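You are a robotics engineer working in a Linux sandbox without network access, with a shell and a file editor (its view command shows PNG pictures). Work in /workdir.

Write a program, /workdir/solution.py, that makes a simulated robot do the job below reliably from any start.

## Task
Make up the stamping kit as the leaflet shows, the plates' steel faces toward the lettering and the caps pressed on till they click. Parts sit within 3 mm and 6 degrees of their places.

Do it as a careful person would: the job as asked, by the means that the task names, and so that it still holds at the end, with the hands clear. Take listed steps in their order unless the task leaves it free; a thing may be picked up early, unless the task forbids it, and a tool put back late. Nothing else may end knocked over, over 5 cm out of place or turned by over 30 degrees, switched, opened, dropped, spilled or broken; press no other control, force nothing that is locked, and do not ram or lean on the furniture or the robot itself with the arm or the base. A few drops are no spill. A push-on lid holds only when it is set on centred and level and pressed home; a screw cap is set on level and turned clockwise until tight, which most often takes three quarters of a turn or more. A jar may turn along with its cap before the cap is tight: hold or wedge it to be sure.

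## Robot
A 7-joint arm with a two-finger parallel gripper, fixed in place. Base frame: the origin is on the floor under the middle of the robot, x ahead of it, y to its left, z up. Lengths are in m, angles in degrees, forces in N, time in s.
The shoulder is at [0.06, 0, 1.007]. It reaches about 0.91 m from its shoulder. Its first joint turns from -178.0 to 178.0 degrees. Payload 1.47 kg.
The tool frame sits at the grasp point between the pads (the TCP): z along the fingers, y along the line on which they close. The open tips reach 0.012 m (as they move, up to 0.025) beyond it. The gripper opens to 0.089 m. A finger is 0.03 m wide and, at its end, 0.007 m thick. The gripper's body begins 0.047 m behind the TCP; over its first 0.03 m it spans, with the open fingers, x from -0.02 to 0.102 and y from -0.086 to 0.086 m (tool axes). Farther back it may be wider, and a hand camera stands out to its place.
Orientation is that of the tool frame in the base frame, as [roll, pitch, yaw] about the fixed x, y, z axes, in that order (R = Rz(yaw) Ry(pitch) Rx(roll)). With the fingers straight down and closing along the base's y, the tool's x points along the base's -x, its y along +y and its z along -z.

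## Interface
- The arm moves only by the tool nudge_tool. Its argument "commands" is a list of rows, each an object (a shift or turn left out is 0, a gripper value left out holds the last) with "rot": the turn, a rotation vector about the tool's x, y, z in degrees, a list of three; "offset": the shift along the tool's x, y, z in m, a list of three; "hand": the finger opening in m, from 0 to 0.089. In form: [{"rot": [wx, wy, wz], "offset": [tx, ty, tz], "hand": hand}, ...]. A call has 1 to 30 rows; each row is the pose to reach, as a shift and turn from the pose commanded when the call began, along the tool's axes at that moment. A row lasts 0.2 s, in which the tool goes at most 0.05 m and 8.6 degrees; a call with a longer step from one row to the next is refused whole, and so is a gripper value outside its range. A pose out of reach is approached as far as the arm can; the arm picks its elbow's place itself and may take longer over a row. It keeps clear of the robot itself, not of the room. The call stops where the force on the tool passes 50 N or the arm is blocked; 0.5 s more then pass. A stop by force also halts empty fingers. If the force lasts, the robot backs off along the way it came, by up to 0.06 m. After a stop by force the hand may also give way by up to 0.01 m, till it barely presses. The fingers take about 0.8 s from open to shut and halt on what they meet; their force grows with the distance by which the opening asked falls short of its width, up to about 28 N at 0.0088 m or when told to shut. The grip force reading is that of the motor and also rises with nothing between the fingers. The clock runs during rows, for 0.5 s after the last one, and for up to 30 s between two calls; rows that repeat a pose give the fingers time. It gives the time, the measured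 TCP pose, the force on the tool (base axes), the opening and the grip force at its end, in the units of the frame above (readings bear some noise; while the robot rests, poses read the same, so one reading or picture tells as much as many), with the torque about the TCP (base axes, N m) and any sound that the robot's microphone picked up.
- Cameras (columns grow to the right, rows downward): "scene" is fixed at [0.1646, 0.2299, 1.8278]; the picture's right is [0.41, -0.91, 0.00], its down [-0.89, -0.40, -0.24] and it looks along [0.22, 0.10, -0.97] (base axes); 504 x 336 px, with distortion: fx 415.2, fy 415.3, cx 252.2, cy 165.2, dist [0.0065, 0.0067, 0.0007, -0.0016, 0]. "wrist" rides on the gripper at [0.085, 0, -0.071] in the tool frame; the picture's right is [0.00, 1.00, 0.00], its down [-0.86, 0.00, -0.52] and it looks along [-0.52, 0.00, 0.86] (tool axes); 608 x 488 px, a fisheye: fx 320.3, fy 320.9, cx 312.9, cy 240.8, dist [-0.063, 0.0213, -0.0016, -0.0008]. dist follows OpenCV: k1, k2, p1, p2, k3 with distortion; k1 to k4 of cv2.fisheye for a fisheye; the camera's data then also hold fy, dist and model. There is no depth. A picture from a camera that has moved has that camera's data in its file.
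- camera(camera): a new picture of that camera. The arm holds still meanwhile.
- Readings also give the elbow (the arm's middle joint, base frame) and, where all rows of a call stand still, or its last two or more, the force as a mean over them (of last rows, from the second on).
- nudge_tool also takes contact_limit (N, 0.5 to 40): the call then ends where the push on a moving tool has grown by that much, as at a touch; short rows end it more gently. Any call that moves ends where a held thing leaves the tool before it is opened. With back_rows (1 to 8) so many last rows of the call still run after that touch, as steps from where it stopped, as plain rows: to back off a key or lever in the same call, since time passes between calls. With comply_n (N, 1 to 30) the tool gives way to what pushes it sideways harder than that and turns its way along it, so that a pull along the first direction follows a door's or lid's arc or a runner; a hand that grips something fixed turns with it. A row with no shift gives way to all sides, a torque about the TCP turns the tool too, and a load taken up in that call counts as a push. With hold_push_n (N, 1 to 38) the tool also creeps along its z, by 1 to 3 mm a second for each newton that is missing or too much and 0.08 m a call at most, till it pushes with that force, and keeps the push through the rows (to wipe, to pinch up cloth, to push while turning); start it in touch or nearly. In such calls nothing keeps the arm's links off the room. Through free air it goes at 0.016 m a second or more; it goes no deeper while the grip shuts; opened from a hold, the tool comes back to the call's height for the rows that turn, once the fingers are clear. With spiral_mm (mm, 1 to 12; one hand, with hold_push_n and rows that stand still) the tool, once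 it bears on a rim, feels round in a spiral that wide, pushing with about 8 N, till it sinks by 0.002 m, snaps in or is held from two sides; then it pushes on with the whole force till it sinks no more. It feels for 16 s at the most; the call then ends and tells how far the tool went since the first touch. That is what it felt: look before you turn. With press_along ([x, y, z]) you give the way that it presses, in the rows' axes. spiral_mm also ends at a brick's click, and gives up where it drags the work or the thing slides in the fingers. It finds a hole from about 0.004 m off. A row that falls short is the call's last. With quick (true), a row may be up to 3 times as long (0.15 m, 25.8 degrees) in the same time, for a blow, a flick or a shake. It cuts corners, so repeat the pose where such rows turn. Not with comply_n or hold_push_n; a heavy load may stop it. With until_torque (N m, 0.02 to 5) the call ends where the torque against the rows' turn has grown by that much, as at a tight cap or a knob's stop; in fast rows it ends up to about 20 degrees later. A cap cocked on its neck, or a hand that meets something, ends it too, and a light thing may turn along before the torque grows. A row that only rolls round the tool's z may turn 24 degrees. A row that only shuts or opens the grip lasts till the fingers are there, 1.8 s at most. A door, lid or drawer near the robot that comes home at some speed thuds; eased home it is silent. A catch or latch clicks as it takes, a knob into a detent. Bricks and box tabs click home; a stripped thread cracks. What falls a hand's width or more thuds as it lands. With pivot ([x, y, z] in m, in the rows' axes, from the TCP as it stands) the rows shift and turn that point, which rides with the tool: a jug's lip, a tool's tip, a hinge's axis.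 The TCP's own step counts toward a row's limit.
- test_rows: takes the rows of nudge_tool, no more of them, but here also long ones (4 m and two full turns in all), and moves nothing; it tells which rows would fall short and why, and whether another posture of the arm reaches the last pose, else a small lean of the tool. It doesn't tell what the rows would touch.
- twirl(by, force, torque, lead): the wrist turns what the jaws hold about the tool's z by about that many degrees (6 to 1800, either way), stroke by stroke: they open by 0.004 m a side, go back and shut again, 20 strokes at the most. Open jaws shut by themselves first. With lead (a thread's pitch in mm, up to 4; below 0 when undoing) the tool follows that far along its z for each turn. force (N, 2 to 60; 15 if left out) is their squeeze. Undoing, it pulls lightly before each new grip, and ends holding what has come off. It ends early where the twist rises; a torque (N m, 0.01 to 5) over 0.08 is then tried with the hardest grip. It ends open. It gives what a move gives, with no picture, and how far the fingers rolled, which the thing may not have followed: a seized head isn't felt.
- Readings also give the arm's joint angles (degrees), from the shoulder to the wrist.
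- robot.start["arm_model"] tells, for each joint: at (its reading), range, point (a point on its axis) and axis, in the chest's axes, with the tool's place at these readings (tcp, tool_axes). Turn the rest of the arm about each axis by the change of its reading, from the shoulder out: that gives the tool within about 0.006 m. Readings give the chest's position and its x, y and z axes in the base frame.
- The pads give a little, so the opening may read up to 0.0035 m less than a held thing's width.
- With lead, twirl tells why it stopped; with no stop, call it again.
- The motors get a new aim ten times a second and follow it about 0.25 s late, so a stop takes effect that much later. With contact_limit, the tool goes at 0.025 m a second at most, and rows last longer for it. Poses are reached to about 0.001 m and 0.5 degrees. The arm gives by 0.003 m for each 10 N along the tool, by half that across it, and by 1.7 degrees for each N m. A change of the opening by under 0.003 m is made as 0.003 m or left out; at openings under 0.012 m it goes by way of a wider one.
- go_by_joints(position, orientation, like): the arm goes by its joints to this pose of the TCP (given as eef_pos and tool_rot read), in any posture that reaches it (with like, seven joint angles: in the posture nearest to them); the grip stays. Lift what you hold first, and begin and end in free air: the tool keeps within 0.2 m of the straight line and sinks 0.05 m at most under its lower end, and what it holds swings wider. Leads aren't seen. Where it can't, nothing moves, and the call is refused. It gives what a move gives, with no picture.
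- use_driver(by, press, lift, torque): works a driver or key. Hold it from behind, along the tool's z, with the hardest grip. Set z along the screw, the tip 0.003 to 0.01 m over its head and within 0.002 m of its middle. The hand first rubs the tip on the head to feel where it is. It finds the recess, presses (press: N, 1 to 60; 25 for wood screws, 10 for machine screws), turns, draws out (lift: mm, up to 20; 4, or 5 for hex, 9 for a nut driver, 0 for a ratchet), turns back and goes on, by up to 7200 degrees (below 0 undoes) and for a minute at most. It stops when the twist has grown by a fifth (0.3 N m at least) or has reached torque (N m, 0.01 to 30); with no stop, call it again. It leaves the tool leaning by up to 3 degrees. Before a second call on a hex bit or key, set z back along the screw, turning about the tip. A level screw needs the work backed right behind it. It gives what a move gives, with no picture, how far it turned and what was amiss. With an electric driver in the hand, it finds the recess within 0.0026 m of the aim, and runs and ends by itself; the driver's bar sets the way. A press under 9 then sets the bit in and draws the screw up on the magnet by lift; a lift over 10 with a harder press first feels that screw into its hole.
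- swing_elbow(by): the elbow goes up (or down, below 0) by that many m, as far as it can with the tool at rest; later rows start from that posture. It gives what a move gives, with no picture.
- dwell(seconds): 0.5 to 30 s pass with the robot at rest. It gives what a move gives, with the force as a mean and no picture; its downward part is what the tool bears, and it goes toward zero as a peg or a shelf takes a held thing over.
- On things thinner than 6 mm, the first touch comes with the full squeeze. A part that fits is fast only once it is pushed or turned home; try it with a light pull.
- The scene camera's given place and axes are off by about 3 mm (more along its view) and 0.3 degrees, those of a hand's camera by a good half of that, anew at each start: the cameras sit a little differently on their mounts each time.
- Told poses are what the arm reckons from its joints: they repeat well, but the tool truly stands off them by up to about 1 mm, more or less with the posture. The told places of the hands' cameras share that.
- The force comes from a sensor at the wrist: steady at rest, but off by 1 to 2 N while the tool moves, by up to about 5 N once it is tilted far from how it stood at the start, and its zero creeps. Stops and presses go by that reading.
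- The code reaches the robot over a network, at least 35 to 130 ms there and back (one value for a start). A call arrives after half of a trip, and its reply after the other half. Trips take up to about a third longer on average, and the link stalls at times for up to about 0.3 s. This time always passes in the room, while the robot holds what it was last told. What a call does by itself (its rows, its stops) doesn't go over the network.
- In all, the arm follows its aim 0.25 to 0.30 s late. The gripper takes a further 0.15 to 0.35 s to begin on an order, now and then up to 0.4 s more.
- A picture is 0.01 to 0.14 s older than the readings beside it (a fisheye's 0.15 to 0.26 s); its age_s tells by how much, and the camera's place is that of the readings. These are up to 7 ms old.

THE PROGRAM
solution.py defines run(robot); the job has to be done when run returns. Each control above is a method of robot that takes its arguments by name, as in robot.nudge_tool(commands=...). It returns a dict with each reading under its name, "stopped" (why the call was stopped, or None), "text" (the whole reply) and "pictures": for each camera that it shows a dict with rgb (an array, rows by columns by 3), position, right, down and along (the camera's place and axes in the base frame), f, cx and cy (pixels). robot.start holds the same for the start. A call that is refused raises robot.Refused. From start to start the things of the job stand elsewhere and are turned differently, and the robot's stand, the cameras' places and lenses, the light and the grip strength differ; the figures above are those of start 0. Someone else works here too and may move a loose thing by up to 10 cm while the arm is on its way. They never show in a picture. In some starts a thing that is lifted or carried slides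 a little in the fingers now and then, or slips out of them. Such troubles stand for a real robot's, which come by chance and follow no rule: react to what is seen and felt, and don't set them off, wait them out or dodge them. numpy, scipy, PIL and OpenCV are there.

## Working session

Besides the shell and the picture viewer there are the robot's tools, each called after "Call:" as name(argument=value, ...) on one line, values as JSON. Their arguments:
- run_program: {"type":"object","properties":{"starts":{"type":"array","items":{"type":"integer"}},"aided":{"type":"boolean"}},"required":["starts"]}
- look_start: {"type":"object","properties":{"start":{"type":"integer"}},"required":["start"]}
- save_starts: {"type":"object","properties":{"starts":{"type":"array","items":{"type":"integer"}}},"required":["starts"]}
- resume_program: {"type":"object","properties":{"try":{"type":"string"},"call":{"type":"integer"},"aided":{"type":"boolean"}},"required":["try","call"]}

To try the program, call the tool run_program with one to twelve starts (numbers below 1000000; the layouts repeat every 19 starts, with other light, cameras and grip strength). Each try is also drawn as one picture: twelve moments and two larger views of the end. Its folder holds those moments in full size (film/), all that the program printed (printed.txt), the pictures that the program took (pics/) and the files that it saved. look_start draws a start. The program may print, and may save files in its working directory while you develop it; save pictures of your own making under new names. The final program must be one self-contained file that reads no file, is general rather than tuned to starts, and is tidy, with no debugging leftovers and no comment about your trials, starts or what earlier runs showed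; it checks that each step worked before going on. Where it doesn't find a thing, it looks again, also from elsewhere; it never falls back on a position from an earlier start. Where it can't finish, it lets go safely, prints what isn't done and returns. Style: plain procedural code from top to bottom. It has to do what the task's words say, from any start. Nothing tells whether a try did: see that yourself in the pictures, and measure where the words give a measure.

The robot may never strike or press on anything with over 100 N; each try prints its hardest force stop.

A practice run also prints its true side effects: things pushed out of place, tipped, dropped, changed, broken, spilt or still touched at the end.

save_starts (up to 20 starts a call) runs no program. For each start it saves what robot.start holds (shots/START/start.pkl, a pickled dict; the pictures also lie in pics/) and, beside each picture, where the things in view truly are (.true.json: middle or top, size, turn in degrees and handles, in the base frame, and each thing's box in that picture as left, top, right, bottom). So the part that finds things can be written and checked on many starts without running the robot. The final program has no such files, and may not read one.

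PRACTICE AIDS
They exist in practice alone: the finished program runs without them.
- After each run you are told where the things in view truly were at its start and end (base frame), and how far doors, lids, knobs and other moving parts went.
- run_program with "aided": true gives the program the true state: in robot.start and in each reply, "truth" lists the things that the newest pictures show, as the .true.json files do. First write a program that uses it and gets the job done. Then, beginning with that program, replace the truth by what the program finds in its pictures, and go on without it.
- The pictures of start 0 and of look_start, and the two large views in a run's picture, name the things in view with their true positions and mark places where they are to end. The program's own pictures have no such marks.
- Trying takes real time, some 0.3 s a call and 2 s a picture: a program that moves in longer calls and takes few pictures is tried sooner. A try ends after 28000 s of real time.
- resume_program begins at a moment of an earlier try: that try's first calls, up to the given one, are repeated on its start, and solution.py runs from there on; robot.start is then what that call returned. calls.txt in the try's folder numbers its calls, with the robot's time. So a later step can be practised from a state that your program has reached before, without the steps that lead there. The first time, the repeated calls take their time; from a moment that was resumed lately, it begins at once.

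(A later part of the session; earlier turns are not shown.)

```bash
cd /workdir && cat src/d_plan.py
```

```text
# ---------------------------------------------------------------- planning

def read_arm_model(start):
    model, axes, origin = start["arm_model"], np.array(start["chest axes"]), np.array(start["chest position"])
    arm.update(rest=np.array(model["at"]), pivots=model["point"] @ axes + origin, axes=unit(model["axis"] @ axes),
               rest_p=model["tcp"] @ axes + origin, rest_R=(model["tool_axes"] @ axes).T)
    arm["shoulder"] = arm["pivots"][1]


def forward(joints):
    """Tool positions and frames for rows of joint angles, with each joint's pivot and axis."""
    R, shift, pivots, axes = np.tile(np.eye(3), (len(joints), 1, 1)), 0.0, [], []
    for pivot, axis, change in zip(arm["pivots"], arm["axes"], np.radians(joints - arm["rest"]).T):
        pivots.append(R @ pivot + shift)
        axes.append(R @ axis)
        R = R @ Rotation.from_rotvec(change[:, None] * axis).as_matrix()
        shift = pivots[-1] - R @ pivot
    return R @ arm["rest_p"] + shift, R @ arm["rest_R"], np.stack(pivots, 1), np.stack(axes, 1)


def postures(points, frames):
    """Joint angles with the elbow up for tool poses, and their strain: infinite where a pose is out of reach."""
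    swing = bearing(points - 0.27 * frames[:, :, 2] - arm["shoulder"])
    heading = bearing(frames[:, :, 0] - frames[:, 2:, 0] * frames[:, :, 2] / (frames[:, 2:, 2] - 1))
    joints = np.tile([0.0, 0, 0, 100, 0, 80, 0], (len(points), 1))
    joints[:, 0], joints[:, 6] = swing, (swing - heading + 180) % 360 - 180
    for _ in range(14):
        p, R, pivots, axes = forward(joints)
        miss = np.c_[points - p, 0.3 * Rotation.from_matrix(frames @ R.transpose(0, 2, 1)).as_rotvec()]
        slopes = np.concatenate([np.cross(axes, p[:, None] - pivots), 0.3 * axes], 2)
        slopes[:, 2] = 0
        step = np.degrees(np.linalg.solve(slopes @ slopes.transpose(0, 2, 1) + 1e-4 * np.eye(7), slopes @ miss[..., None]))[..., 0]
        joints += step / np.maximum(1, abs(step).max(1, keepdims=True) / 20)
    joints[:, 6] = (joints[:, 6] + 180) % 360 - 180
    room = np.minimum(joints - JOINTS[0], JOINTS[1] - joints)
    reached = (room.min(1) > 0) & (np.linalg.norm(miss, axis=1) < 0.001)
    return joints, np.where(reached, 3 * np.exp(-abs(room) / 10).sum(1) + abs(joints[:, 6]) / 300, np.inf)


def skin(thing, pitch):
    """Points on the faces of a thing's box."""
    points = combinations(*[np.linspace(-0.5, 0.5, int(np.ceil(length / pitch)) + 1) for length in thing["size"]]).T
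    return placed(thing, points[abs(points).max(1) > 0.499] * thing["size"])


def hand_points(gap):
    pieces = finger_blocks(gap) + [block(p, np.eye(3), size) for p, size in HAND]
    return np.vstack([skin(piece, 0.008 + 0.11 * max(0, -piece["p"][2])) for piece in pieces])


def distance(thing, points):
    """Signed distance of points from a thing."""
    local = (points - thing["p"]) @ thing["R"]
    if thing.get("kind") in ROUND:
        radial = np.hypot(local[:, 0], local[:, 1])
        excess = [np.c_[radial - ends[:, 0].max(), abs(local[:, 2] - (ends[0, 2] + ends[-1, 2]) / 2) - np.ptp(ends[:, 2]) / 2]
                  for ends, _ in thing["sections"]]
    else:
        excess = [abs(local) - thing["size"] / 2]
    return np.min([np.linalg.norm(np.maximum(e, 0), axis=1) + np.minimum(e.max(1), 0) for e in excess], 0)


def solids(but=None):
    """Everything that stands on the table, except the flat mats."""
    things = world["parts"] + list(world["set"].values()) + world["rack"] + world["heaps"] + [world["caddy"], world["leaflet"]]
    return [thing for thing in things if thing is not but]


def ground(places):
    """The height of the table or the mat at places (x, y)."""
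    return world["table"] + MAT * np.any([spacing(mat, places) < 0.002 for mat in world["mats"]], 0)


def cell_of(places):
    index = np.round((places[..., :2] - GRID[0, 0]) / CELL).astype(int)
    return tuple(np.moveaxis(np.clip(index, 0, np.array(GRID.shape[:2]) - 1), -1, 0))


def clearances(points, frames, shape, things):
    """For each tool pose, how far the shape's points stay from the table, the walls, the mats and each of the things."""
    cloud = points[:, None] + shape @ frames.transpose(0, 2, 1)
    gaps = [cloud[..., 2].min(1) - world["table"], world["walls"][cell_of(cloud)].min(1) - 0.02]
    for thing in world["mats"] + things:
        reach = abs(thing["R"]) @ thing["size"] / 2 + 0.03
        near = abs(cloud[..., 2] - thing["p"][2]) < reach[2]
        near[near] = (abs(cloud[near][:, :2] - thing["p"][:2]) < reach[:2]).all(1)
        gap = np.full(near.shape, 0.05)
        gap[near] = distance(thing, cloud[near]) - 0.008 * (thing is world["leaflet"])
        gaps.append(gap.min(1))
    return np.array(gaps).T


def judge(points, frames, gap, things, least=0.001, backs=(0, 0.02, 0.045)):
    """The cost of bringing the hand to each pose along its fingers: infinite where it would touch or not reach."""
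    shape, cost = hand_points(gap), np.full(len(points), np.inf)
    able = np.flatnonzero(points[:, 2] + (frames[:, 2] @ shape.T).min(1) > world["table"] + least)
    if len(able):
        cost[able] = postures(points[able], frames[able])[1]
    able = np.flatnonzero(cost < np.inf)
    for chunk in (able[k:k + 200] for k in range(0, len(able), 200)):
        gaps = np.min([clearances(points[chunk] - back * frames[chunk, :, 2], frames[chunk], shape, things) for back in backs], 0)
        risk = 12 * np.exp(-np.maximum(gaps - least, 0) / 0.004)
        risk[:, 0] *= 0.4
        risk[:, 2:2 + len(world["mats"])] *= 0.4
        cost[chunk] += np.where(gaps.min(1) > least, risk.sum(1), np.inf)
    return cost


def plan_seating(part, seat):
    """A grasp that takes an upright part straight to its seat: (position, frame, opening, width) and the seat's frame."""
    _, _, tip, width = SEATING[part["kind"]]
    spins = (0, 180) if part["kind"] in FLAT else range(0, 360, 10)
    lean, higher, spin = combinations((0, 8, -8, 16, -16, 24, -24), (0, 0.002, 0.004), spins)
    frames = tool_frame(spin, lean)
    points = (tip + higher - part["size"][2] / 2)[:, None] * UP - TIP * frames[:, :, 2]
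    give = judge(placed(seat, points), seat["R"] @ frames, width + 0.009, solids(part)) + abs(lean) / 2 + higher / 0.0005
    ends = np.arange(len(give))
    if part["kind"] in ROUND:
        first = ends - ends % len(spins)
        ends = first + give.reshape(-1, len(spins)).argmin(1)[first // len(spins)]
    best = (np.inf, None, None)
    for spare, worry in ((0.015, 0), (0.009, 2)):
        cost = judge(placed(part, points), part["R"] @ frames, width + spare, solids(part)) + give[ends] + worry
        k = cost.argmin()
        if cost[k] < best[0]:
            grasp = (placed(part, points[k]), part["R"] @ frames[k], width + spare, width)
            best = (cost[k], grasp, seat["R"] @ frames[ends[k]])
    return best


def free_spots(but):
    """Places on the mats and the bare table among the things with their cost, the roomiest first."""
    places = GRID[::4, ::4].reshape(-1, 2)
    known = np.vstack([placed(thing, corners(thing["size"])) for thing in solids() + world["mats"]])
    hull = cv2.convexHull(np.float32(known[:, :2]))
    places = places[[cv2.pointPolygonTest(hull, place, True) > 0.02 for place in places.tolist()]]
    room = np.min([spacing(thing, places) for thing in solids(but)], 0)
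    edge = np.min([abs(spacing(mat, places)) for mat in world["mats"]] + [np.ones(len(places))], 0)
    bare = cv2.blur(world["bare"], (9, 9))[cell_of(places)]
    behind = (places - world["leaflet"]["p"][:2]) @ unit(world["leaflet"]["R"][:2, 1]) > -0.08
    cost = 30 * np.exp(-room / 0.02) + 20 * np.exp(-edge / 0.012) + 4 * (1 - bare)
    cost += ((np.linalg.norm(places - arm["shoulder"][:2], axis=1) - 0.5) / 0.12) ** 2 + 3 * np.linalg.norm(places - but["p"][:2], axis=1)
    order = [k for k in np.argsort(cost) if room[k] > 0.03 and edge[k] > 0.02 and not behind[k]][:40]
    return places[order], cost[order]


def plan_putting(part, axis_tilt, lean, offset, width):
    """Where to put a round part down, its axis tilted by that much, when the TCP is at offset in its frame."""
    spots, worry = free_spots(part)
    if not len(spots):
        return np.inf, None
    index, spin = combinations(range(len(spots)), range(0, 360, 15))
    index, poses = index.astype(int), turn("yz", np.c_[np.full(len(spin), -axis_tilt), spin])
    frames = poses @ tool_frame(0, lean)
    lowest = (offset + hand_points(width + 0.012) @ tool_frame(0, lean).T) @ poses[0, 2]
    height = max(-foot(dict(part, p=np.zeros(3), R=poses[0])), 0.002 - lowest.min())
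    points = np.c_[spots[index], ground(spots[index]) + height] + poses @ offset
    cost = judge(points, frames, width + 0.012, solids(part)) + worry[index]
    k = cost.argmin()
    return cost[k], (points[k], frames[k])


def plan_staging(part):
    """A grasp and a pose in which to put a round part down: upright if the hand can turn that far, else lying."""
    options = []
    for height, width in WAISTS[part["kind"]]:
        lean, side, depth = combinations(np.arange(-180, 180, 7.5), (-0.008, -0.004, 0, 0.004, 0.008), (0.004, 0.008))
        frames = tool_frame(0, lean)
        offsets = (height - part["size"][2] / 2) * UP - side[:, None] * frames[:, :, 0] - (TIP - depth)[:, None] * frames[:, :, 2]
        cloud = offsets[:, None] + hand_points(width + 0.012) @ frames.transpose(0, 2, 1)
        tilts, ends = (0, 6, -6, 12, -12, 90, -90), []
        for axis_tilt, worry in zip(tilts, (0, 2, 2, 6, 6, 40, 40)):
            pose = turn("y", -axis_tilt)
            fall = np.maximum(foot(dict(part, p=np.zeros(3), R=pose)) + 0.002 - (cloud @ pose[2]).min(1), 0)
            slant = abs((lean + axis_tilt + 180) % 360 - 180)
            ends.append(np.where((fall < 0.007) & (slant < 62), worry + fall / 0.001 + (slant / 30) ** 2, np.inf))
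        worry = np.min(ends, 0) + (abs(side) / 0.006) ** 2 + (0.008 - depth) / 0.002 + 3 * (width < 0.02)
        grip, spin = combinations(np.flatnonzero(worry < np.inf), range(0, 360, 15))
        grip, poses = grip.astype(int), part["R"] @ turn("z", spin[:, None])
        points, R = part["p"] + (poses @ offsets[grip, :, None])[..., 0], poses @ frames[grip]
        steep = np.flatnonzero((R[:, 2, 2] < -0.47) & (abs(R[:, 2, 1]) < 0.55))
        for spare, more in ((0.015, 0), (0.009, 2)):
            cost = judge(points[steep], R[steep], width + spare, solids(part)) + worry[grip[steep]] + more
            cost += 3 * (1 + R[steep, 2, 2]) + 8 * R[steep, 2, 1] ** 2
            for rank in np.argsort(cost)[:4]:
                k, g = steep[rank], grip[steep[rank]]
                options.append((cost[rank], (points[k], R[k], width + spare, width), (tilts[np.argmin(ends, 0)[g]], lean[g], offsets[g])))
    for cost, grasp, hold in sorted((option for option in options if option[0] < np.inf), key=lambda option: option[0]):
        worry, end = plan_putting(part, *hold, grasp[3])
        if worry < np.inf:
            return cost + worry, grasp, end
    return np.inf, None, None


def plan_route(p, R, gap):
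    """Way points from here to a pose: up, across by turning the joints evenly, and down. The first clear one, or the best."""
    shape = hand_points(gap)
    if arm["held"]:
        shape = np.vstack([shape, skin(arm["held"], 0.01)])
    ends, frames = np.array([arm["p"], p]), np.array([arm["R"], R])
    inward, things, best = unit((arm["shoulder"] - ends) * [1, 1, 0]), solids(), (-np.inf, None)
    enough = min(0.018, clearances(ends, frames, shape, things).min() - 0.001)
    for height, pull in sorted(combinations(np.arange(0.075, 0.4, 0.03), (0, 0.04, 0.1, 0.18)).T.tolist(), key=sum):
        vias = ends.copy()
        vias[:, 2] = np.maximum(ends[:, 2], world["table"] + height - (frames[:, 2] @ shape.T).min(1))
        vias += inward * np.minimum(pull, np.linalg.norm((vias - arm["shoulder"])[:, :2], axis=1) - 0.38).clip(0)[:, None]
        joints, strain = postures(vias, frames)
        count = 2 + int(max(abs(joints[1] - joints[0]).max() / 5, np.linalg.norm(vias[1] - vias[0]) / 0.025))
        points, turns = forward(np.linspace(*joints, count))[:2]
        points[:, 2] = np.linspace(*vias[:, 2], count)
        points[[0, -1]], turns[[0, -1]] = vias, frames
        legs = np.linspace(ends, vias, 7)[1:]
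        room = min(clearances(points, turns, shape, things).min() - 0.018,
                   clearances(legs.reshape(-1, 3), np.tile(frames, (6, 1, 1)), shape, things).min() - enough)
        room = min(room, 0) - 0.01 * (strain.sum() == np.inf)
        if room > best[0]:
            best = (room, (points, turns, joints[1]))
        if room == 0:
            break
    return best[1]
```

```bash
cd /workdir && cat src/e_move.py src/f_job.py
```

```text
# ---------------------------------------------------------------- moving and looking

def note(reply):
    """Keeps the readings of a reply, and notices a click or the loss of the held part."""
    arm.update(p=np.array(reply["eef_pos"], float), R=turn("xyz", reply["tool_rot"]), gap=reply["finger_gap"],
               stopped=reply["stopped"])
    arm["clicked"] |= any(word in str(reply.get("heard")) for word in ("snap", "click"))
    if arm["held"] and arm["gap"] < 0.4 * arm["width"]:
        world["parts"].append(arm["taken"])
        arm["held"] = None


def nudge(rows, **options):
    note(arm["robot"].nudge_tool(commands=rows, **options))


def grip(gap):
    nudge([{"hand": float(min(gap, WIDE))}])


def follow(points, frames, step=0.04, **options):
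    """Leads the tool through the poses in rows that are short enough; False if it was stopped."""
    left = list(zip(points, frames))
    for _ in range(12):
        rows, p, R = [], arm["p"], arm["R"]
        while left and len(rows) < 30 and np.linalg.norm(turn_between(arm["R"], R)) < 150:
            spin = turn_between(R, left[0][1])
            share = 1 / max(1, np.ceil(max(np.linalg.norm(left[0][0] - p) / step, np.linalg.norm(spin) / 7.5)))
            p, R = p + share * (left[0][0] - p), R @ Rotation.from_rotvec(share * spin, degrees=True).as_matrix()
            rows.append({"offset": ((p - arm["p"]) @ arm["R"]).tolist(), "rot": turn_between(arm["R"], R).tolist()})
            left = left[1:] if share == 1 else left
        nudge(rows, **options)
        if arm["stopped"] or not left:
            break
    return not arm["stopped"]


def move(p, R=None, **options):
    return follow([p], [arm["R"] if R is None else R], **options)


def is_at(p, R, shift, degrees):
    return np.linalg.norm(arm["p"] - p) < shift and np.linalg.norm(turn_between(arm["R"], R)) < degrees


def settle(p, R):
    """Takes out the small error with which a move ends."""
    for _ in range(3):
        if is_at(p, R, 0.0003, 0.3) or not move(p, R):
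            break


def swing_to(p, R):
    """Goes by the joints to a pose in free air, into the posture with the elbow up."""
    try:
        note(arm["robot"].go_by_joints(position=list(p), like=postures(p[None], R[None])[0][0].tolist(),
                                       orientation=Rotation.from_matrix(R).as_euler("xyz", degrees=True).tolist()))
    except arm["robot"].Refused:
        return False
    return True


def travel(p, R, gap=None):
    """Goes to a pose over the things, changing the opening on the way; False if it didn't get there as it set out."""
    held = arm["held"]
    points, frames, _ = plan_route(p, R, arm["gap"] if gap is None else gap)
    if gap is not None and abs(gap - arm["gap"]) > 0.002:
        if not is_at(points[0], frames[0], 0.003, 3) and not move(points[0]):
            return False
        grip(gap)
    if not follow([*points, p], [*frames, R]):
        return False
    if not is_at(p, R, 0.008, 4):
        high = max(p[2], world["table"] + 0.3) * UP
        if not (move(arm["p"] * [1, 1, 0] + high) and swing_to(p * [1, 1, 0] + high, R) and move(p, R)):
            return False
    return is_at(p, R, 0.008, 4) and arm["held"] is held


def carried():
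    """The held part where it is now."""
    return dict(arm["held"], p=arm["p"] + arm["R"] @ arm["held"]["p"], R=arm["R"] @ arm["held"]["R"])


def look():
    """A view from where the hand is, once it is still; the held part is blanked out, except in "unblanked"."""
    nudge([{}, {}])
    view = new_view(arm["robot"].camera(camera="wrist")["pictures"]["wrist"], arm["p"], arm["R"], arm["gap"])
    view["unblanked"] = view["free"].copy()
    if arm["held"]:
        for points, _ in arm["held"]["sections"]:
            pixels = project(view, placed(carried(), points * 1.08))
            cv2.fillConvexPoly(view["free"], cv2.convexHull(pixels.round().astype(np.int32)), 0)
    return view


def look_closely(thing, count, reach=0.2, views=()):
    """Adds that many views of a thing, each from a side that differs from the earlier ones."""
    heading, height, roll, far = combinations(range(0, 360, 15), (48, 58, 70), (0, 25, -25, 50, -50), (1, 1.3))
    frames = tool_frame(heading, height - 59) @ Rotation.from_rotvec(np.radians(roll)[:, None] * CAMERA_AXIS).as_matrix()
    backs = -frames @ CAMERA_AXIS
    eyes = thing["p"] + (reach * far)[:, None] * backs
    points, gap = eyes - frames @ CAMERA, arm["gap"] if arm["held"] else WIDE
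    cost = judge(points, frames, gap, solids(), 0.02, (0,)) + abs(roll) / 25 + (height - 48) / 12 + 6 * (far - 1)
    spots = placed(thing, corners(thing["size"]) * [0.5, 0.5, 0.6] + [0, 0, 0.15 * thing["size"][2]])
    for k in np.flatnonzero(cost < np.inf):
        cost[k] += 6 * hidden(spots, eyes[k], solids(thing)).mean()
    if thing.get("kind") in FLAT:
        cost += 10 * np.clip(0.45 - abs(backs @ thing["R"][:, 1]), 0, 1)
    views, wanted = list(views), len(views) + count
    for _ in range(count + 2):
        alike = sum(np.clip(70 - angle(backs, unit(view["eye"] - thing["p"])), 0, 70) ** 2 / 300 for view in views)
        k = np.argmin(cost + alike + np.linalg.norm(turn_between(arm["R"], frames), axis=1) / 300)
        if len(views) < wanted and cost[k] < np.inf:
            cost[k] = np.inf
            if travel(points[k], frames[k], None if arm["held"] else WIDE):
                views.append(look())
    return views


def overlook(azimuth, radius, lean):
    """The pose high over the table from which the camera surveys it."""
    return arm["shoulder"] + turn("z", azimuth) @ [radius, 0, 0.07], tool_frame(azimuth, lean)


def first_look():
    """Calibrates the camera and finds roughly where the caddy and the leaflet stand."""
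    grip(WIDE)
    move(np.r_[arm["p"][:2], max(arm["p"][2], arm["shoulder"][2] + 0.11)])
    views = []
    for azimuth, radius, lean in ((15, 0.42, 40), (-10, 0.36, 30), (40, 0.32, 25), (-40, 0.32, 25), (70, 0.3, 25)):
        pose = overlook(azimuth, radius, lean)
        if swing_to(*pose) or move(*pose):
            view = look()
            if "mount" not in world:
                world["mount"] = calibrate(view)[0]
                view["eye"] = view["eye"] + view["R"] @ world["mount"]
            views.append(view)
            if len(views) > 1 and read_fixtures(views):
                return True
    return False


def survey():
    """Looks the table over from many places, each time from slightly other ones, and builds the world anew."""
    world["surveys"] += 1
    middle = bearing(world["caddy"]["p"] - arm["shoulder"]) + (0, 6, -6)[(world["surveys"] - 1) % 3]
    places = [(middle + a, 0.42, 40) for a in (-36, -12, 12, 36)] + [(middle + a, 0.30, 22) for a in (42, 14, -14, -42)]
    views = [look() for place in places if travel(*overlook(*place), None if arm["held"] else WIDE)]
    if len(views) < 3 or not read_fixtures(views):
        return False
    near = look_closely(world["caddy"], 3, 0.28)
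    move_caddy(fit(world["caddy"], near + views[:1], [0.003, 0.003, 0.003, 0, 0, 1], (5, 3, 2, 2), world["set"].values()))
    world["table"] = world["caddy"]["p"][2] - CADDY[2] / 2
    read_parts(views + near)
    return True


# ---------------------------------------------------------------- the job

def seat_of(k):
    """The part of a step as it is to stand."""
    kind, colour, x, y = KIT[k]
    seat = new_part(kind, colour, placed(world["caddy"], np.array([x, y, CADDY[2] / 2 - DEPTH])), world["caddy"]["R"])
    if kind in ("head", "cap"):
        seat["p"][:2] = world["set"][k % 3]["p"][:2]
    seat["p"][2] += SEATING[kind][0] + seat["size"][2] / 2
    return seat


def is_seated(part, k, shift=0.004, degrees=8):
    seat = seat_of(k)
    facing = part["kind"] != "plate" or angle(part["R"][:, 1], seat["R"][:, 1]) < degrees
    return np.linalg.norm(part["p"] - seat["p"]) < shift and tilt(part) < degrees and facing


def forget(part):
    world["parts"] = [other for other in world["parts"] if other is not part]


def near_parts(part, reach):
    return [other for other in world["parts"] if other is not part and np.linalg.norm(other["p"] - part["p"]) < reach]


def vanished(part, views):
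    """Whether the views show the bare ground through the place where the part was."""
    spots = placed(part, (corners([0.3, 0.3, 0.3]) + [0, 0, 0.2 * (part["kind"] in FLAT)]) * part["size"])
    bare = []
    for view in views:
        pixels = project(view, spots)
        visible = (sample(view["free"], pixels) > 0.99) & ~hidden(spots, view["eye"], solids(part))
        bare += list(sample(view["is"]["ground"], pixels)[visible])
    return len(bare) > 5 and np.mean(bare) > 0.75


def pose_of(part, views):
    """The part fitted anew to the views, and let down on the table or mat if it is nearly there."""
    if part["kind"] in FLAT:
        found = pose_flat(part["kind"], part["colour"], part["p"], part["R"], views, solids(part))
    else:
        found = pose_round(part["kind"], part["colour"], part["p"], views, solids(part))
    above = min(foot(found) - world["table"] - np.array([0, MAT]), key=abs)
    return dict(found, p=found["p"] - UP * above * (abs(above) < 0.003))


def examine(part, wary):
    """Measures a part and its neighbours from close by; False if it is not there or, when wary, a neighbour is gone."""
    views = look_closely(part, 2)
    if not views or (wary and any(vanished(other, views) for other in near_parts(part, 0.16))):
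        return False
    found = pose_of(part, views)
    if found["match"] < 0.6 or tilt(found) > 5:
        views = look_closely(found if found["match"] > 0.3 else part, 1, views=views)
        found = pose_of(part, views)
    if found["match"] < 0.3 or any(np.linalg.norm(other["p"] - found["p"]) < 0.015 for other in near_parts(part, 0.1)):
        return False
    part.update(found)
    for other in near_parts(part, 0.085):
        found = pose_of(other, views)
        if found["match"] > 0.5 and found["seen"] > 40 and np.linalg.norm(found["p"] - other["p"]) < 0.015:
            other.update(found)
    return True


def locate(k, wary):
    """The part for a step, freshly measured; the table is surveyed again when things aren't where they were."""
    for attempt in range(4):
        if attempt:
            survey()
        known, seat = [part for part in world["parts"] if (part["kind"], part["colour"]) == KIT[k][:2]], seat_of(k)
        if known:
            part = min(known, key=lambda part: tilt(part) / 90 - part["match"] + part.get("tries", 0) / 4
                       - 9 * (np.linalg.norm(part["p"] - seat["p"]) < 0.025))
            if examine(part, wary and not attempt):
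                return part
    return None


def back_off(way):
    move(arm["p"] - way * arm["R"][:, 2], step=0.02)


def pick(part, p, R, opening, width):
    """Checks the part once more from just before the grasp, takes it and lifts it."""
    if not travel(p - 0.04 * R[:, 2], R, opening):
        return False
    view, upright = look(), tilt(part) < 7
    seen = fit(part, [view], [0.001 if part["kind"] in FLAT else 0.002, 0.002, 0, 0, 0, 0], (7, 4, 2, 2), solids(part))
    if vanished(part, [view]) or np.linalg.norm(seen["p"] - part["p"]) > 0.005 or (seen["match"] < 0.15 and seen["seen"] > 20):
        return False
    if upright and seen["match"] > 0.35:
        p, part["p"] = p + seen["p"] - part["p"], seen["p"]
    settle(p - 0.04 * R[:, 2], R)
    move(p, R, step=0.01, contact_limit=6)
    if np.linalg.norm(arm["p"] - p) > 0.004:
        back_off(0.04)
        return False
    grip(0)
    if abs(arm["gap"] - width) > min(0.005, 0.6 * width):
        grip(opening)
        back_off(0.04)
        return False
    axis, centre = part["R"][:, 2] @ arm["R"], (part["p"] - arm["p"]) @ arm["R"]
    flipped = part["kind"] in FLAT and part["R"][:, 1] @ arm["R"][:, 1] > 0
    frame = tool_frame(180 * flipped, np.degrees(np.arctan2(axis[0], -axis[2]))).T
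    arm.update(held=dict(part, p=centre * [1, 0, 1], R=frame), taken=part, width=width)
    forget(part)
    move(arm["p"] + 0.04 * UP, step=0.01)
    return bool(arm["held"])


def let_go():
    """Opens a little and draws the hand back along its fingers; gives the part as it was left."""
    part, arm["held"] = carried(), None
    grip(arm["width"] + 0.009)
    if part["kind"] in FLAT:
        grip(arm["width"] + 0.002)
        grip(arm["width"] + 0.009)
    back_off(0.045)
    return part


def put_down(p, R):
    if travel(p + 0.03 * UP, R):
        move(p, R, step=0.005, contact_limit=4)
    if arm["held"] and np.linalg.norm(arm["p"] - p) < 0.015:
        part = let_go()
        world["parts"].append(dict(part, R=np.eye(3)) if tilt(part) < 20 else part)


def put_aside():
    """Puts the held part down on a free spot as it is held or, with no such spot, where it was taken."""
    held, taken = arm["held"], arm["taken"]
    ends = []
    if held["kind"] in ROUND:
        lean = np.degrees(np.arctan2(held["R"][0, 2], -held["R"][2, 2]))
        axis_tilt = 0 if abs(lean) < 60 else -90 * np.sign(lean)
        ends.append(plan_putting(carried(), axis_tilt, lean, -held["p"] @ held["R"], arm["width"]))
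    R = taken["R"] @ held["R"].T
    ends = [end for cost, end in ends if cost < np.inf] + [(taken["p"] - R @ held["p"], R)]
    for end in ends:
        if arm["held"]:
            put_down(*end)


def tool_at(seat, R):
    """The tool pose, turned as little as may be from R, that has the held part in its seat."""
    frame = R @ arm["held"]["R"]
    R = (seat["R"] if seat["kind"] in FLAT else turn("z", bearing(frame[:, 1]) - 90)) @ arm["held"]["R"].T
    return seat["p"] - R @ arm["held"]["p"], R


def take_aim(k):
    """From over the seat, measures the caddy, the barrel under a head or cap, and the part in the fingers."""
    view, standing = look(), list(world["set"].values())
    caddy = fit(world["caddy"], [view], [0.002, 0.002, 0, 0, 0, 0.5], (7, 4, 2, 2), standing)
    if caddy["match"] < 0.3 or not arm["held"]:
        return False
    move_caddy(caddy)
    if KIT[k][0] in ("head", "cap"):
        barrel = world["set"][k % 3]
        found = fit(barrel, [view], [0.001, 0.001, 0, 0, 0, 0], (4, 2, 2), solids(barrel))
        if found["match"] > 0.3 and is_seated(found, k % 3, 0.0025):
            barrel["p"] = found["p"]
    check_hold(dict(view, free=view["unblanked"]))
    return True


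def check_hold(view):
    pass


def push(force, rows=5, **options):
    nudge([{}] * rows, hold_push_n=force, press_along=(-UP @ arm["R"]).tolist(), **options)


def lower_in(p, R, kind):
    """Lowers the held part to its seat. On the rim, a round part is pushed and then stirred; a flat one is tried nearby."""
    entry = SEATING[kind][1]
    shifts = [(0, 0), (0, 1), (0, -1), (1, 0), (-1, 0), (1, 1), (-1, -1), (1, -1), (-1, 1)] if kind in FLAT else [(0, 0)]
    for shift in shifts:
        aim = p + R @ np.r_[shift * np.array([0.002, 0.0013]), 0] * [1, 1, 0]
        if move(aim + (entry + 0.004) * UP, R, step=0.005, contact_limit=4):
            settle(aim + (entry + 0.004) * UP, R)
        if arm["held"]:
            move(aim - 0.003 * UP, R, step=0.003, contact_limit=2.5 if kind in FLAT else 5)
        if arm["held"] and p[2] + 0.003 < arm["p"][2] < p[2] + entry - 0.004 * (kind in FLAT) + 0.003 * (kind in ROUND):
            push(4 if kind in FLAT else 9, 8)
        if arm["held"] and kind in ROUND and arm["p"][2] > p[2] + 0.005:
            push(9, spiral_mm=4)
        if not arm["held"] or arm["p"][2] < p[2] + 0.005:
            return bool(arm["held"])
        move(arm["p"] * [1, 1, 0] + (p[2] + entry + 0.004) * UP, step=0.01)
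    return False


def insert(k, R):
    """Takes the held part over its seat, lowers it in and lets it go."""
    kind, entry = KIT[k][0], SEATING[KIT[k][0]][1]
    for _ in range(3):
        p, R = tool_at(seat_of(k), R)
        if not travel(p + (entry + 0.028) * UP + 0.012 * (kind in FLAT) * R[:, 1], R):
            return False
        if take_aim(k):
            p, R = tool_at(seat_of(k), R)
            if move(p + (entry + 0.02) * UP, R) and lower_in(p, R, kind):
                let_go()
                return True
            move(arm["p"] + 0.024 * UP, step=0.01)
        elif arm["held"]:
            survey()
        if not arm["held"]:
            return False
    return False


def confirm(k):
    """Looks whether the part just let go stands in its seat; if not, it counts as loose."""
    seat = seat_of(k)
    found = fit(seat, [look()], [0.002, 0.002, 0, 3, 3 * (seat["kind"] in ROUND), 0], (7, 4, 2, 2), solids())
    if found["match"] > 0.25 and is_seated(found, k):
        world["set"][k] = dict(found, R=seat["R"]) if seat["kind"] in ROUND else found
    else:
        world["parts"].append(dict(seat, match=0.0))


def press_cap(k):
    """Presses on the middle of the cap with the shut finger tips, harder and harder, until it clicks."""
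    top = world["set"][k]["p"] + UP * (world["set"][k]["size"][2] / 2 + 0.002)
    heading, lean = combinations(range(0, 360, 15), (0, 10, -10, 20, -20))
    frames = tool_frame(heading, lean)
    points = top - TIP * frames[:, :, 2] + 0.014 * np.sign(lean)[:, None] * frames[:, :, 0]
    cost = judge(points + 0.01 * UP, frames, 0, solids(world["set"][k])) + abs(lean)
    best = np.argmin(cost + np.linalg.norm(turn_between(arm["R"], frames), axis=1) / 30)
    p, R = points[best], frames[best]
    if not travel(p + 0.015 * UP, R, 0):
        return
    settle(p + 0.015 * UP, R)
    move(p - 0.006 * UP, R, step=0.005, contact_limit=4)
    for force in (8, 14, 20, 26, 32, 38):
        if not arm["clicked"] and abs(arm["p"][2] - p[2]) < 0.02:
            push(force)
    move(p + 0.02 * UP, R, step=0.01)


def do_step(k):
    """Gets one part into its seat, standing it up on a free spot first if it can't be taken there as it is."""
    arm["clicked"] = False
    for attempt in range(9):
        part = locate(k, attempt % 2 == 0)
        if part is None:
            return False
        part["tries"] = part.get("tries", 0) + 1
        if is_seated(part, k):
            forget(part)
            world["set"][k] = part
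        else:
            cost, grasp, R = plan_seating(part, seat_of(k)) if tilt(part) < 7 else (np.inf, None, None)
            other_cost, other_grasp, end = plan_staging(part) if cost > 22 and part["kind"] in ROUND else (np.inf, None, None)
            if cost < other_cost + 5:
                if pick(part, *grasp) and insert(k, R):
                    confirm(k)
            elif other_cost < np.inf and pick(part, *other_grasp):
                put_down(*end)
        if arm["held"]:
            put_aside()
        if arm["held"]:
            return False
        if k in world["set"] and KIT[k][0] == "cap":
            press_cap(k)
            if not arm["clicked"]:
                world["parts"].append(dict(world["set"].pop(k), match=0.0))
        if k in world["set"]:
            return True
    return False


def inspect():
    """Looks the kit over; parts that are no longer in their seats count as loose again."""
    views = look_closely(world["caddy"], 3, 0.26)
    move_caddy(fit(world["caddy"], views, [0.002, 0.002, 0, 0, 0, 0.5], (7, 4, 2, 2), world["set"].values()))
    for k, part in list(world["set"].items()):
        if part["kind"] not in ("barrel", "head"):
            found = fit(part, views, [0.002, 0.002, 0.002, 3, 3, 1 * (part["kind"] in FLAT)], (5, 3, 2, 2), solids(part))


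def run(robot):
    arm.clear()
    world.clear()
    arm.update(robot=robot, held=None, clicked=False)
    world.update(table=0.74, set={}, parts=[], rack=[], mats=[], heaps=[], surveys=0)
    note(robot.start)
    read_arm_model(robot.start)
    if first_look() and (survey() or survey()):
        if all(do_step(k) for k in range(len(KIT))):
            inspect()
        travel(*overlook(bearing(world["caddy"]["p"] - arm["shoulder"]), 0.36, 10))
    for k, (kind, colour, _, _) in enumerate(KIT):
        if k not in world["set"]:
            print(f"Not done: step {k + 1}, the {colour} {kind}.")
```

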